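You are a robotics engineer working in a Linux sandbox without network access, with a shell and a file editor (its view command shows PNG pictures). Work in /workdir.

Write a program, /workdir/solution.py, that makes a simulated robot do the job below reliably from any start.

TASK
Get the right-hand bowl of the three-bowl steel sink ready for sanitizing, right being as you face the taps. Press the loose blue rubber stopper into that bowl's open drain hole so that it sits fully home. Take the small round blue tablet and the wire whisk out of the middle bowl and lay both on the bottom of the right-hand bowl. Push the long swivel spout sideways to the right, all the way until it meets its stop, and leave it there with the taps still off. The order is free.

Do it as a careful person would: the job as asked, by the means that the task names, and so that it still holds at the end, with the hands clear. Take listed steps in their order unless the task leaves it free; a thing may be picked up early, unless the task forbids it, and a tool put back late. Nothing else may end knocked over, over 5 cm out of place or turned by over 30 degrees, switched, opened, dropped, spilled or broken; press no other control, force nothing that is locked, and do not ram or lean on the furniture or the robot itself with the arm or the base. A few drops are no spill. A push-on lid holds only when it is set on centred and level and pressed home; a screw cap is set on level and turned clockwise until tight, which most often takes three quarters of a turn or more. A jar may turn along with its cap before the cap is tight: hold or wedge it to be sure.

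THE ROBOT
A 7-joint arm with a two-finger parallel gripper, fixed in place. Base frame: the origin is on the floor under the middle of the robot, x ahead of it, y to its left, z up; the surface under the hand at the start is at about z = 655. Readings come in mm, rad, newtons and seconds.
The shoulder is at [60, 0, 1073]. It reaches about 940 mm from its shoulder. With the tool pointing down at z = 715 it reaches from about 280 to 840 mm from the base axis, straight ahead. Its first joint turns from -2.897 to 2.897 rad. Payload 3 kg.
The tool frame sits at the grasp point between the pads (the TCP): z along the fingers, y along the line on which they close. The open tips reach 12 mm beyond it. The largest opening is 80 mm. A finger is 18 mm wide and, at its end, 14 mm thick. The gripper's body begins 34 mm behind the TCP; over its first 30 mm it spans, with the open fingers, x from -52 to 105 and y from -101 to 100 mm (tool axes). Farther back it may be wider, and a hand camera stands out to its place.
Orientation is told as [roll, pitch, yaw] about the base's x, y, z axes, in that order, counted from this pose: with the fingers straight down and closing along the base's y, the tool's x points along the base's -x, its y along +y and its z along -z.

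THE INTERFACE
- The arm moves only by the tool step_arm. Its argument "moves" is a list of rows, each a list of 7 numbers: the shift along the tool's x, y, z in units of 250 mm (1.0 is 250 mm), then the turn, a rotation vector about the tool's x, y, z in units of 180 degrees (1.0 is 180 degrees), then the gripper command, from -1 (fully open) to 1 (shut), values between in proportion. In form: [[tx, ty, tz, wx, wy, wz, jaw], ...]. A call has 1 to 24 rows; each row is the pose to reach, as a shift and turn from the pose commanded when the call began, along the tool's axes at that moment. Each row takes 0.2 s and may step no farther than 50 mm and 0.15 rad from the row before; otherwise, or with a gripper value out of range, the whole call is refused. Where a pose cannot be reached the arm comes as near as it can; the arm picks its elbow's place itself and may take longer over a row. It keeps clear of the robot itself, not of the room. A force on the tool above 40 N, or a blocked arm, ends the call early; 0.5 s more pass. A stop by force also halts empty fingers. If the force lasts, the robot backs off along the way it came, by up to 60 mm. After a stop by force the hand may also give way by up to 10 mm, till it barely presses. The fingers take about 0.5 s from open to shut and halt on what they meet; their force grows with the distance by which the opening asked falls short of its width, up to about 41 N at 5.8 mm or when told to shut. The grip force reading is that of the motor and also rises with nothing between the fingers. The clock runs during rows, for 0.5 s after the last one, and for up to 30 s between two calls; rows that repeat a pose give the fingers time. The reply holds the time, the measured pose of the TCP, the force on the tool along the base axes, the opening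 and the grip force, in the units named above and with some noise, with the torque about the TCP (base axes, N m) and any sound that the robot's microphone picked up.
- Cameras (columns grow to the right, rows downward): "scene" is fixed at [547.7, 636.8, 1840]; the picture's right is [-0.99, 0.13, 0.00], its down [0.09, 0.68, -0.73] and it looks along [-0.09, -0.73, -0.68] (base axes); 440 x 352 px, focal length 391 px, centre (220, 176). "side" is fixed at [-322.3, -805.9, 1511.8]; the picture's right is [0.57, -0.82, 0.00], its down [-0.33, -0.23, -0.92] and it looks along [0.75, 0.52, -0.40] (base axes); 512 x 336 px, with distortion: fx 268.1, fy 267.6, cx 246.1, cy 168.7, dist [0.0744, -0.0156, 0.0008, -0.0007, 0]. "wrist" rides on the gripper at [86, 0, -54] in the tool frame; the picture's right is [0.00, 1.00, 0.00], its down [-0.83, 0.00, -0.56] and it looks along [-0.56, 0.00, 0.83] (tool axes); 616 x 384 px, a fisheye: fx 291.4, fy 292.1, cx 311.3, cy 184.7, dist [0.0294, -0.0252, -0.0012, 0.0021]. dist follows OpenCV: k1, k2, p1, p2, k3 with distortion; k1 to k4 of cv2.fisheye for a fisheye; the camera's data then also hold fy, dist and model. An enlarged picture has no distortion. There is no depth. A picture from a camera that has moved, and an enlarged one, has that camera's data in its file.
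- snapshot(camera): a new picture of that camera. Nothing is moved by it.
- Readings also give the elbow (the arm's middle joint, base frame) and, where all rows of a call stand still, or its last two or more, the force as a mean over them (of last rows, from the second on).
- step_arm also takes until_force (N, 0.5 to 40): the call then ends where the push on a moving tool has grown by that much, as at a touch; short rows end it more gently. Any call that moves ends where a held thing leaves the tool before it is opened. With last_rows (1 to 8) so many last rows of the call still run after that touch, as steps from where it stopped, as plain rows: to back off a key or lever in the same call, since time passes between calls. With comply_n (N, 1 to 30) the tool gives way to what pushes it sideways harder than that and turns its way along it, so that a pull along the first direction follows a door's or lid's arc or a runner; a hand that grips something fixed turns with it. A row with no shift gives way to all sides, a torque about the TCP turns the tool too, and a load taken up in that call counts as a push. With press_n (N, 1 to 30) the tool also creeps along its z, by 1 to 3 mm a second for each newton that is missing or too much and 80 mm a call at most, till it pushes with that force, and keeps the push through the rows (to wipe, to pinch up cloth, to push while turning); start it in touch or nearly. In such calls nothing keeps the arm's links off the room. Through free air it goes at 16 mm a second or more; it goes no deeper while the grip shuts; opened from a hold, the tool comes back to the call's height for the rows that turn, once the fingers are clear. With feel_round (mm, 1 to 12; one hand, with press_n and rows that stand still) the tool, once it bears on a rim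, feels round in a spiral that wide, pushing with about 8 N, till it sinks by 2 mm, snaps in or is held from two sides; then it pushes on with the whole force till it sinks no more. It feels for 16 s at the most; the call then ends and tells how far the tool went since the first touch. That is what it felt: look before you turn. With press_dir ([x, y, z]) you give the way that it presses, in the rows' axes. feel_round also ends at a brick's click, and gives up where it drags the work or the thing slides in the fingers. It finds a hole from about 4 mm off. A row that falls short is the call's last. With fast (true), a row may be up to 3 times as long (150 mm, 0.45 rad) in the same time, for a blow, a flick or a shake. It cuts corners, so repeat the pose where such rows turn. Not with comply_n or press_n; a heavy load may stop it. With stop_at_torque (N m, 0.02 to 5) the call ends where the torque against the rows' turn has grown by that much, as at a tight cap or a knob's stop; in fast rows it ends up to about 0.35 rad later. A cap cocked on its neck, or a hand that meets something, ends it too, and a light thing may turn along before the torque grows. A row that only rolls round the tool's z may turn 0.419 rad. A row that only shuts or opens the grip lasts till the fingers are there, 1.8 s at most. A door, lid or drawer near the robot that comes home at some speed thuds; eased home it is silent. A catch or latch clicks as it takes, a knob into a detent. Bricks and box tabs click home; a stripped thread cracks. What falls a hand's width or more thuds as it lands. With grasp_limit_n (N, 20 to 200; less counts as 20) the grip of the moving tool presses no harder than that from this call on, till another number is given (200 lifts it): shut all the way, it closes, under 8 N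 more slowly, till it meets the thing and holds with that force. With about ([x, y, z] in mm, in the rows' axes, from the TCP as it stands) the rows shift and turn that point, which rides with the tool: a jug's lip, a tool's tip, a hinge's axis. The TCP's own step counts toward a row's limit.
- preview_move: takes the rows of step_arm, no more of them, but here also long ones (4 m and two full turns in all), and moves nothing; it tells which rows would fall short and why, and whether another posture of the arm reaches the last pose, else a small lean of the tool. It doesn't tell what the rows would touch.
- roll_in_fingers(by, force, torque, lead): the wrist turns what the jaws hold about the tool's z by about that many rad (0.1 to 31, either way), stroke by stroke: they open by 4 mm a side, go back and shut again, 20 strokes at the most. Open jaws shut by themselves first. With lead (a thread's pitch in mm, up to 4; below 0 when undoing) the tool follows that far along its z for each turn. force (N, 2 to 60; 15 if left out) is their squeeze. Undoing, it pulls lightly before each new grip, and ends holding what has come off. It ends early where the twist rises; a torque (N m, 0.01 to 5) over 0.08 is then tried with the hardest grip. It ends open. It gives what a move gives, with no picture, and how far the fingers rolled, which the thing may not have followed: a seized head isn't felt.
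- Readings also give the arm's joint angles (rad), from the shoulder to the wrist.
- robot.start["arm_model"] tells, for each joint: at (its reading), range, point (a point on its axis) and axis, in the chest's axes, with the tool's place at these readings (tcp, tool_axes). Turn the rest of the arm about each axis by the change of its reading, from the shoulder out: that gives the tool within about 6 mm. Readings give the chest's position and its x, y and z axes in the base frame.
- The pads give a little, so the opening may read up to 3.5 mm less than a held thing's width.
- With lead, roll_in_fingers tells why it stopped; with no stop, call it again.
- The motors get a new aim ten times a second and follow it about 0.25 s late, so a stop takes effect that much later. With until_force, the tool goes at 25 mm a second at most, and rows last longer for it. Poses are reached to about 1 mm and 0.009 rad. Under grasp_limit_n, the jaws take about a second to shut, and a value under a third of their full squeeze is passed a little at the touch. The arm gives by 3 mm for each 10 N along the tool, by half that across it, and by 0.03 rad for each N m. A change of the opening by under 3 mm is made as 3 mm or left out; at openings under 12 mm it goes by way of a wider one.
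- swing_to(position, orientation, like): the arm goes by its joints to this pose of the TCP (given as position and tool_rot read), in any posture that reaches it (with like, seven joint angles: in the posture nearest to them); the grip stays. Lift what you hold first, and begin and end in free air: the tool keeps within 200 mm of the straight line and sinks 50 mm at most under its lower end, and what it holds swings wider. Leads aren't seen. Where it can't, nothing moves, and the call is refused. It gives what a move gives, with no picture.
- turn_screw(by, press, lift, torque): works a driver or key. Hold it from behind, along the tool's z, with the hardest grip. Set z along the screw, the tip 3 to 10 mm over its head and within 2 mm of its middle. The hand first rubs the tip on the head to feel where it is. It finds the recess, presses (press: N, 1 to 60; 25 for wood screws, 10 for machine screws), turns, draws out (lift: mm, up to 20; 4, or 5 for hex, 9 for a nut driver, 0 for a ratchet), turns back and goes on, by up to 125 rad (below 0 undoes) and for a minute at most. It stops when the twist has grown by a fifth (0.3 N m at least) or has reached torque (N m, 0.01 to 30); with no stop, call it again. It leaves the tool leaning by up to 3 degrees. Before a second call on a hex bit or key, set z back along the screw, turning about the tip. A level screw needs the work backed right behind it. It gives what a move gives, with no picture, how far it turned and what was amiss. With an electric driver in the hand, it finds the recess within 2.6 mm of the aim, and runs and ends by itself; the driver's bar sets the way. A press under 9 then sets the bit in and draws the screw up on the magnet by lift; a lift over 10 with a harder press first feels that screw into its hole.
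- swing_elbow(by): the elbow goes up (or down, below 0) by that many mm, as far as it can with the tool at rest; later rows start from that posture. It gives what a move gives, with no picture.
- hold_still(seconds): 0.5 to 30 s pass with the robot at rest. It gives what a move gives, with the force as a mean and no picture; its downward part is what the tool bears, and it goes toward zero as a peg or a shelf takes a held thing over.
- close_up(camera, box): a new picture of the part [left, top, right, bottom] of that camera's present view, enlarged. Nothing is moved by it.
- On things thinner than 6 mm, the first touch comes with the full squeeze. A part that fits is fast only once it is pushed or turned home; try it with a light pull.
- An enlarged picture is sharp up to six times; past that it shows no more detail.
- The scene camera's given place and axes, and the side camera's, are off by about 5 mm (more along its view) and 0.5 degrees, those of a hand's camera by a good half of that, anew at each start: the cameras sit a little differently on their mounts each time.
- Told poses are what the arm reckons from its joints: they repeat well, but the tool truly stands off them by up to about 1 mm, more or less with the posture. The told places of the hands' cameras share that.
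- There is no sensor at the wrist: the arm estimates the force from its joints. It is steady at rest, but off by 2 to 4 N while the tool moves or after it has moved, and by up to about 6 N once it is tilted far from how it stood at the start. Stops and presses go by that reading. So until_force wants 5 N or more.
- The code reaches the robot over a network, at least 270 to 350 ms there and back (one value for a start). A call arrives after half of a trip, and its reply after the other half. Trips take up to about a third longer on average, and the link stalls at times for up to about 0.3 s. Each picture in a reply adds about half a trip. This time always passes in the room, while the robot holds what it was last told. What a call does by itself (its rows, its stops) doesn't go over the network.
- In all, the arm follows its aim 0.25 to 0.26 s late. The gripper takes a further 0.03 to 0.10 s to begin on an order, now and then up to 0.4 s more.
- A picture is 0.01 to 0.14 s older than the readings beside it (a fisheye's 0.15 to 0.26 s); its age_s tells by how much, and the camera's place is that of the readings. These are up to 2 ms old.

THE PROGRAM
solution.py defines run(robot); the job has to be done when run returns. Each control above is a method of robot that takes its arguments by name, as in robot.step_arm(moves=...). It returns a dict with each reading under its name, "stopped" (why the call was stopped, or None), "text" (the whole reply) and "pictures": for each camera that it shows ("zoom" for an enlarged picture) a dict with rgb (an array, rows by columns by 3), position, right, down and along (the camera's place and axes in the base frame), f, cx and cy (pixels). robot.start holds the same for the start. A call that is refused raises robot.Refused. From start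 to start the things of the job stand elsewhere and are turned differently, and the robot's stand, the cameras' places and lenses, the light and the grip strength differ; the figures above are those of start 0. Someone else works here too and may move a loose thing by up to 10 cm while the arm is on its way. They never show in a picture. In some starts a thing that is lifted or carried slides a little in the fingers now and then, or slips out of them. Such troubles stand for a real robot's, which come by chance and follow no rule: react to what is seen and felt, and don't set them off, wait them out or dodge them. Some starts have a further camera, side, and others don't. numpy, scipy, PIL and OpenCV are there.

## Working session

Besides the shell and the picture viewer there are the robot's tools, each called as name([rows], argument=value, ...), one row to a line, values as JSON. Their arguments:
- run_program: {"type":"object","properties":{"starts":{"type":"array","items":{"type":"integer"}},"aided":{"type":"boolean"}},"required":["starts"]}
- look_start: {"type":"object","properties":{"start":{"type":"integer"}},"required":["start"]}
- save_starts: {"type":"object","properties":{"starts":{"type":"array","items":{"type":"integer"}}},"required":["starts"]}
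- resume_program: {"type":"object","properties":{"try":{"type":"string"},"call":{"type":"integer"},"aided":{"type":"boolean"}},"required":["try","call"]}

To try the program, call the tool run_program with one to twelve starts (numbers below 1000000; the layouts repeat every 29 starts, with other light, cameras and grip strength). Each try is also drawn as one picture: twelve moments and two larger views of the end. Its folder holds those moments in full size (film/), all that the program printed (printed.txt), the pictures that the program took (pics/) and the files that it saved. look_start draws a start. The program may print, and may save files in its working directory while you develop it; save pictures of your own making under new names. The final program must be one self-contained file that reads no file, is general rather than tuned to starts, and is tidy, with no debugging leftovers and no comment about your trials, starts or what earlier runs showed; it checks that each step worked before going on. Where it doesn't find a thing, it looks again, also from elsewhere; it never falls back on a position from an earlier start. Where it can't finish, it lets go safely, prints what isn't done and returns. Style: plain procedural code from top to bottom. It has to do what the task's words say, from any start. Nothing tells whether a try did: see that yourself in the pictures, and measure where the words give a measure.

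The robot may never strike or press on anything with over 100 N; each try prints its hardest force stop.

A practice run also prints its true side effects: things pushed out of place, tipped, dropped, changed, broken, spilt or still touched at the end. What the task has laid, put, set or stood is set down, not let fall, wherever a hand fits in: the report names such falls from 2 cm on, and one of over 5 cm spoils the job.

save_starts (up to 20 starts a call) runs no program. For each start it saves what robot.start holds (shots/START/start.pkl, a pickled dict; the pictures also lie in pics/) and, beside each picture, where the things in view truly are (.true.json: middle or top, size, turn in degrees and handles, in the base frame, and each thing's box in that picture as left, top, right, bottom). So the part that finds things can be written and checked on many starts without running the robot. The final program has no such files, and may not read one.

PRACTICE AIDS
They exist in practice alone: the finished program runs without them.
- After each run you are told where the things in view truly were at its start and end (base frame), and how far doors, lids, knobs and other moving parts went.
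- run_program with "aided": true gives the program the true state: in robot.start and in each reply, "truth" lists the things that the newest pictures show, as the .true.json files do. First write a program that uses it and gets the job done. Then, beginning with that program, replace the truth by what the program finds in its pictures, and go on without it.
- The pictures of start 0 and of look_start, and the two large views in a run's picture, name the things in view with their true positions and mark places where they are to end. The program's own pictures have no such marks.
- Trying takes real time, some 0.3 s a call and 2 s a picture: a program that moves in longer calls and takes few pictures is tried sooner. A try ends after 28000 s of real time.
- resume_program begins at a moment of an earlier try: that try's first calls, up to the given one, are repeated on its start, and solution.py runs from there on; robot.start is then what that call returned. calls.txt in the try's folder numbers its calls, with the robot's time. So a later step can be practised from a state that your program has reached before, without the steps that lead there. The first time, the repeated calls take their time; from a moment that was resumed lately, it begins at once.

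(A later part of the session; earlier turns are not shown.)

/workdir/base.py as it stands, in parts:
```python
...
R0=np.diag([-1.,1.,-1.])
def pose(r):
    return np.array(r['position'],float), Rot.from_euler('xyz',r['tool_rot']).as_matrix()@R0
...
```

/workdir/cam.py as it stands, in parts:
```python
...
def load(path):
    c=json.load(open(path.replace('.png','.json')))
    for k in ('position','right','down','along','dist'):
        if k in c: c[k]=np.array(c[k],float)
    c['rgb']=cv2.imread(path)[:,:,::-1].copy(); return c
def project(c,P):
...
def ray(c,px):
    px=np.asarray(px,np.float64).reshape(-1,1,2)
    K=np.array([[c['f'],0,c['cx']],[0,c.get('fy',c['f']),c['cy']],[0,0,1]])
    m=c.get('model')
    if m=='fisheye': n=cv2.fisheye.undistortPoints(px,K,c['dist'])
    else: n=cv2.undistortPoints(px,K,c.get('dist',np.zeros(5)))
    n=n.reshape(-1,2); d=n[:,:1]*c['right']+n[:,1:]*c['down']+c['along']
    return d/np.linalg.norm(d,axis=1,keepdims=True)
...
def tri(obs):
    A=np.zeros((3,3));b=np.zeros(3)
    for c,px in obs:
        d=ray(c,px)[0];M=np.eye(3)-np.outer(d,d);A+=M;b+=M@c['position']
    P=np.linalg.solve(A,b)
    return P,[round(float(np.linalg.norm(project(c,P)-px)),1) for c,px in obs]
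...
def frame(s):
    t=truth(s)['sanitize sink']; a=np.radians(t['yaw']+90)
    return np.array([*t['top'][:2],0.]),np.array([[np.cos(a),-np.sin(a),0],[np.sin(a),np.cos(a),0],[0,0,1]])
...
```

View /workdir/v/a.png

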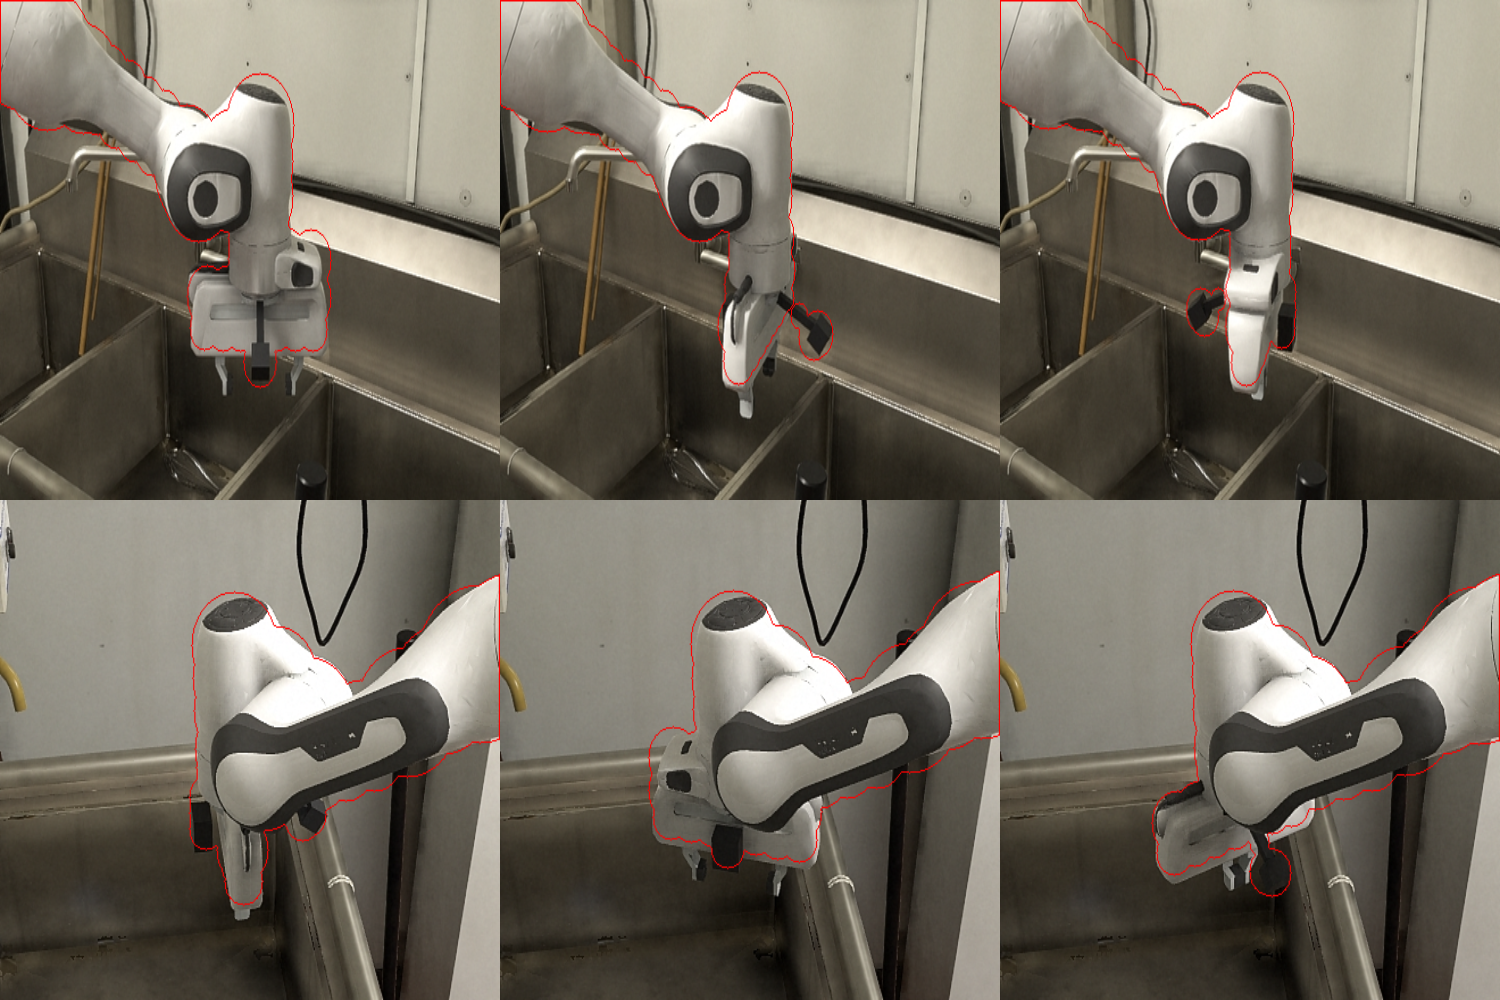

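```bash
cd /workdir && cat > t2.py <<'E'
from cam import *; from arm import *; from base import pose
from scipy.spatial.transform import Rotation as Rot
def track(q,p1,R1,W=np.ones(7),n=20):
    q=np.array(q,float); J,R0,p0=jac(q); w=Rot.from_matrix(R1@R0.T).as_rotvec()
    for t in np.linspace(0,1,n+1)[1:]:
        pt=p0+(p1-p0)*t; Rt=Rot.from_rotvec(w*t).as_matrix()@R0
        for k in range(3):
            J,R,p=jac(q); e=np.r_[pt-p,Rot.from_matrix(Rt@R.T).as_rotvec()]
            q=q+W*(J.T@np.linalg.solve((J*W)@J.T,e))
    return q
if __name__=='__main__':
  for f in ('runs/004_start3/log.pkl','runs/005_start0/log.pkl'):
    L=[r for r in pickle.load(open(f,'rb')) if 'joint angles' in r]
    for a,b in zip(L[:-1],L[1:]):
        d=np.array(b['joint angles'])-a['joint angles']
        if np.abs(d).max()<.02: continue
        q=track(a['joint angles'],*pose(b)); print(np.round(b['joint angles'],2),(q-b['joint angles']).round(3))
E
python3 t2.py; python3 -c "
import cv2,glob,numpy as np
fs=sorted(glob.glob('runs/005_start0/pics/*_zoom.png'))[16:22]
ims=[cv2.imread(f) for f in fs]; print(fs)
for f,i in zip(fs,ims): cv2.putText(i,f[-12:-9],(5,20),0,.7,(0,255,255),2)
cv2.imwrite('v/a.png',np.vstack([np.hstack(ims[i:i+3]) for i in (0,3)]))
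"
```

```text
[ 0.04 -0.39  0.04  1.89  0.01  1.65  0.08] [ 0.002  0.    -0.002  0.001 -0.002 -0.002  0.002]
[ 0.04 -0.36  0.03  1.95  0.04  1.84  0.08] [-0.     0.    -0.001 -0.    -0.001  0.     0.001]
[-0.33  0.19 -0.49  1.36 -0.13  1.82 -0.84] [ 0.009 -0.001 -0.011  0.002  0.002 -0.001 -0.001]
[-0.31  0.38 -0.45  1.5  -0.12  1.6  -0.73] [ 0.006  0.    -0.007  0.001  0.003  0.    -0.003]
[-0.06 -0.   -0.29  1.96 -0.13  1.57 -0.32] [ 0.008 -0.001 -0.008 -0.001 -0.     0.002 -0.   ]
[ 0.09 -0.11 -0.11  2.07 -0.02  1.57 -0.  ] [ 0.007 -0.    -0.005  0.    -0.002 -0.     0.001]
[ 0.07 -1.09 -0.09  2.79 -0.09  1.14  0.04] [-0.016  0.001  0.011  0.     0.015 -0.002 -0.014]
[-0.05 -0.82 -0.62  2.53 -0.32  1.07 -0.45] [ 0.001  0.     0.    -0.001 -0.001  0.     0.002]
[ 0.22 -0.39 -0.98  1.89 -0.12  1.26 -0.74] [-0.003  0.002  0.    -0.001  0.003  0.    -0.002]
[-0.8  -0.19  0.1   2.31  0.02  1.02 -0.72] [-0.022 -0.001  0.022  0.001  0.005 -0.002 -0.002]
[-0.74 -0.18  0.04  2.31  0.01  1.02 -1.31] [-0.014 -0.001  0.013  0.001  0.003 -0.001 -0.002]
[-0.68 -0.18 -0.03  2.31 -0.    1.02 -1.91] [-0.014 -0.001  0.013 -0.     0.004  0.001 -0.004]
[-0.62 -0.19 -0.08  2.31 -0.02  1.02 -2.49] [-0.012  0.001  0.012  0.     0.003 -0.002 -0.002]
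[-0.83 -0.19  0.12  2.31  0.03  1.02 -0.13] [ 0.015 -0.    -0.015  0.    -0.003 -0.001  0.002]
[-0.87 -0.19  0.15  2.31  0.03  1.02  0.47] [-0.012  0.001  0.013  0.     0.002 -0.    -0.002]
[-0.97 -0.19  0.26  2.31  0.06  1.02  1.15] [ 0.051  0.003 -0.049 -0.001 -0.01  -0.001  0.007]
[-1.02 -0.19  0.3   2.31  0.07  1.02  1.85] [-0.017 -0.     0.017  0.     0.002 -0.    -0.002]
[-0.82 -0.19  0.11  2.31  0.02  1.02 -0.72] [ 0.018  0.002 -0.017 -0.001 -0.005  0.002  0.002]
[-2.1  -0.67  1.23  2.26  0.67  1.22 -1.21] [ 1.279  0.483 -1.12   0.043 -0.648 -0.203  0.493]
[-1.79 -0.88  0.92  2.24  0.66  1.54 -1.12] [ 0.002  0.001 -0.001 -0.001 -0.    -0.001  0.   ]
[-1.42 -1.22  0.85  2.35  0.81  1.78 -0.84] [ 0.002  0.002 -0.    -0.    -0.001 -0.001  0.002]
[-0.14 -0.62  0.08  2.43  0.05  1.33 -0.08] [-1.283 -0.602  0.769 -0.081  0.756  0.447 -0.755]
[-0.04 -1.02  0.27  2.61  0.16  0.94  0.12] [-0.005 -0.001  0.002 -0.     0.005  0.002 -0.003]
[ 0.01 -0.91  0.58  2.56  0.16  0.77  0.46] [-0.048 -0.024  0.036 -0.003  0.063  0.009 -0.045]
[ 0.4  -0.89 -0.59  2.5   0.1   0.97 -0.95] [-0.004  0.001  0.004 -0.001  0.003 -0.001 -0.   ]
[ 0.83 -0.81 -1.1   2.45  0.23  0.94 -1.5 ] [ 0.005 -0.008 -0.003  0.001 -0.012 -0.002  0.009]
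[ 0.41 -0.09 -0.3   1.27 -0.02  2.05  0.1 ] [ 0.021  0.001 -0.019 -0.001 -0.    -0.     0.003]
[ 0.09 -0.16 -0.26  2.23 -0.62  1.03  1.65] [ 0.001  0.001 -0.    -0.001 -0.001  0.     0.   ]
[ 0.2  -0.06 -0.14  2.34 -0.4   0.89  1.82] [ 0.014 -0.    -0.014 -0.001  0.     0.001  0.001]
['runs/005_start0/pics/059_zoom.png', 'runs/005_start0/pics/063_zoom.png', 'runs/005_start0/pics/068_zoom.png', 'runs/005_start0/pics/072_zoom.png', 'runs/005_start0/pics/077_zoom.png', 'runs/005_start0/pics/082_zoom.png']
```

View /workdir/v/a.png

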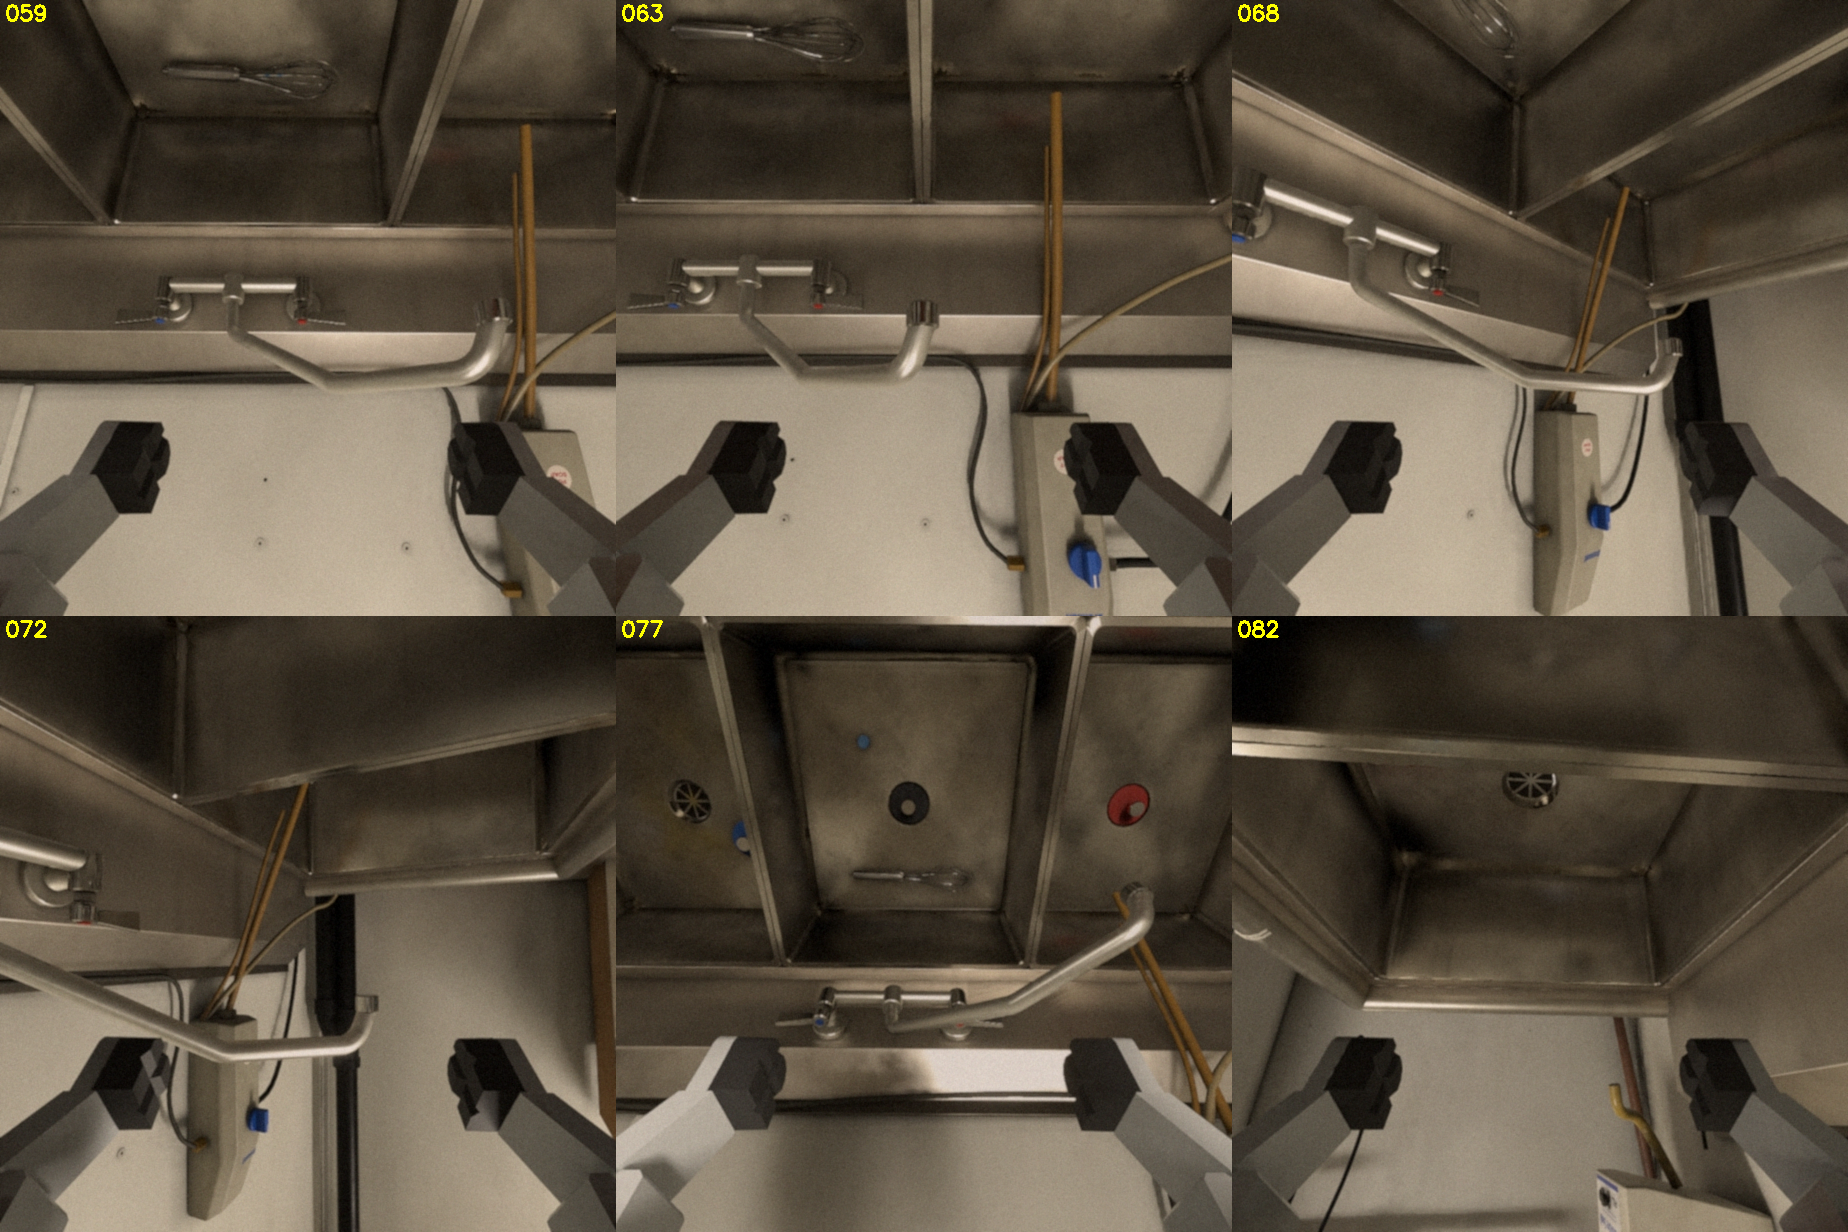

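```bash
cd /workdir && cat > geo6.py <<'E'
from geo4 import *
def sc(f,s=0):
    c=load(f); O,F=frame(s); c['position']=(c['position']-O)@F
    for k in ('right','down','along'): c[k]=c[k]@F
    return c
C=[sc('runs/005_start0/pics/%03d_zoom.png'%i) for i in (59,63,68,72,77,82)]
off=[(616*(i%3),616*(i//3)) for i in range(6)]
def T(name,*pts):
    obs=[(C[i],np.array(p,float)-off[i]) for i,p in enumerate(pts) if p]
    P,e=tri(obs); d=P-[232,450,0]; print(name,P.round(),e,'r',np.hypot(*d[:2]).round(),'a',np.degrees(np.arctan2(d[1],-d[0])).round(1))
T('hub',(233,287),(747,268),(1362,222),None,(893,996))
T('b1',(234,330),(748,318),(1360,286),None,(894,1026))
T('b2',(329,381),(803,373),(1533,381),(228,1051),(1012,1004))
T('b3',(478,368),(908,368),(1660,383),(357,1040),(1140,925))
T('tip',(492,303),(923,305),(1670,340),(367,997))
T('hot cap',(302,321),(818,305),(1437,292),(86,923))
T('hot end',(345,320),(862,303),(1479,301),(138,921),(1002,1024))
T('disp LL',None,(1016,414),(1535,412),(189,1019))
T('tube',(526,126),(1056,93),(1626,188))
T('corner back',(389,223),(912,200),(1513,214),(176,797),(1027,961))
def hit(c,px,axis,val):
    d=ray(c,px)[0]; return (c['position']+d*(val-c['position'][axis])/d[axis]).round()
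# lines along v: intersect in the u-z plane
def L(name,*pts):
    A=np.zeros((2,2));b=np.zeros(2)
    for i,p in enumerate(pts):
        if p:
            d=ray(C[i],np.array(p,float)-off[i])[0][[0,2]]; d/=np.linalg.norm(d); M=np.eye(2)-np.outer(d,d); A+=M; b+=M@C[i]['position'][[0,2]]
    print(name,np.linalg.solve(A,b).round())
L('splash foot',(200,237),(800,212),(1350,162),(100,775),(900,977))
L('splash top',(100,329),(680,314),(1290,278),(30,920),(700,1046))
L('wall line',(100,384),(680,364),(1290,344),(30,977),(850,1115))
L('back rim',(200,223),(800,200),None,None,(900,962))
E
python3 geo6.py
```

```text
hub [ 227.  446. 1005.] [1.9, 0.9, 2.2, 1.3] r 6.0 a -37.3
b1 [ 226.  454. 1076.] [0.9, 2.1, 2.6, 2.0] r 7.0 a 38.5
b2 [  98.  582. 1173.] [4.9, 4.4, 4.8, 2.0, 5.1] r 188.0 a 44.7
b3 [  12.  685. 1177.] [4.4, 1.1, 1.5, 1.7, 0.9] r 322.0 a 46.9
tip [   2.  696. 1132.] [1.2, 0.7, 1.6, 1.0] r 337.0 a 46.9
hot cap [ 233.  548. 1058.] [0.2, 0.6, 1.5, 1.8] r 98.0 a 90.5
hot end [ 235.  610. 1054.] [1.3, 1.2, 1.4, 2.8, 1.5] r 160.0 a 91.2
disp LL [ 356.  842. 1198.] [1.6, 0.3, 1.1] r 411.0 a 107.5
tube [145. 875. 782.] [1.1, 0.7, 0.7] r 434.0 a 78.4
corner back [245. 682. 881.] [3.4, 4.1, 2.0, 4.1, 4.8] r 232.0 a 93.2
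splash foot [269. 895.]
splash top [ 281. 1058.]
wall line [ 359. 1119.]
back rim [239. 887.]
```

```bash
cd /workdir && cat > geo7.py <<'E'
from geo4 import *
from scipy.spatial.transform import Rotation as Rot
def adj(c,x):
    A=np.stack([c['right'],c['down'],c['along']],1); B=A@Rot.from_rotvec(x[3:]/1000).as_matrix()
    d=dict(c); d['position']=c['position']+A@x[:3]; d['right'],d['down'],d['along']=B.T; return d
def sc(f,s,x):
    c=adj(load(f),x); O,F=frame(s); c['position']=(c['position']-O)@F
    for k in ('right','down','along'): c[k]=c[k]@F
    return c
def box(u0,u1,v0,v1,z0,z1):
    r=lambda z:[(u0,v0,z),(u1,v0,z),(u1,v1,z),(u0,v1,z),(u0,v0,z)]
    return [r(z0),r(z1)]+[[(u,v,z0),(u,v,z1)] for u in(u0,u1) for v in (v0,v1)]
def drawon(c,draw):
    im=cv2.convertScaleAbs(c['rgb'][:,:,::-1],alpha=1.3)
    for L,col in draw:
        L=np.array(L,float); P=np.concatenate([np.linspace(L[i],L[i+1],40) for i in range(len(L)-1)]); q=project(c,P)
        for a in q:
            if abs(a).max()<2000: cv2.circle(im,tuple((a*16).astype(int)),16,col,-1,cv2.LINE_AA,4)
    return im
G=(0,255,0);Y=(0,255,255);Rd=(0,0,255)
draw=[]
for k in range(3): draw+=[(l,G) for l in box(-245,245,462*k-219,462*k+219,655,892)]
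draw+=[([(270,-270,937),(-298,-270,937),(-298,1194,937)],Y),([(270,-290,918),(-318,-290,918),(-318,1214,918)],Rd),([(270,-250,892),(-278,-250,892),(-278,1174,892)],Rd)]
x=np.load('v/cal3.npy')
ims=[drawon(sc('runs/004_start3/pics/%03d_zoom.png'%i,3,x),draw) for i in (12,19,20,21,34,33)]
cv2.imwrite('v/a.png',np.vstack([np.hstack(ims[i:i+3]) for i in (0,3)]))
E
python3 geo7.py
```

```text
(no output)
```

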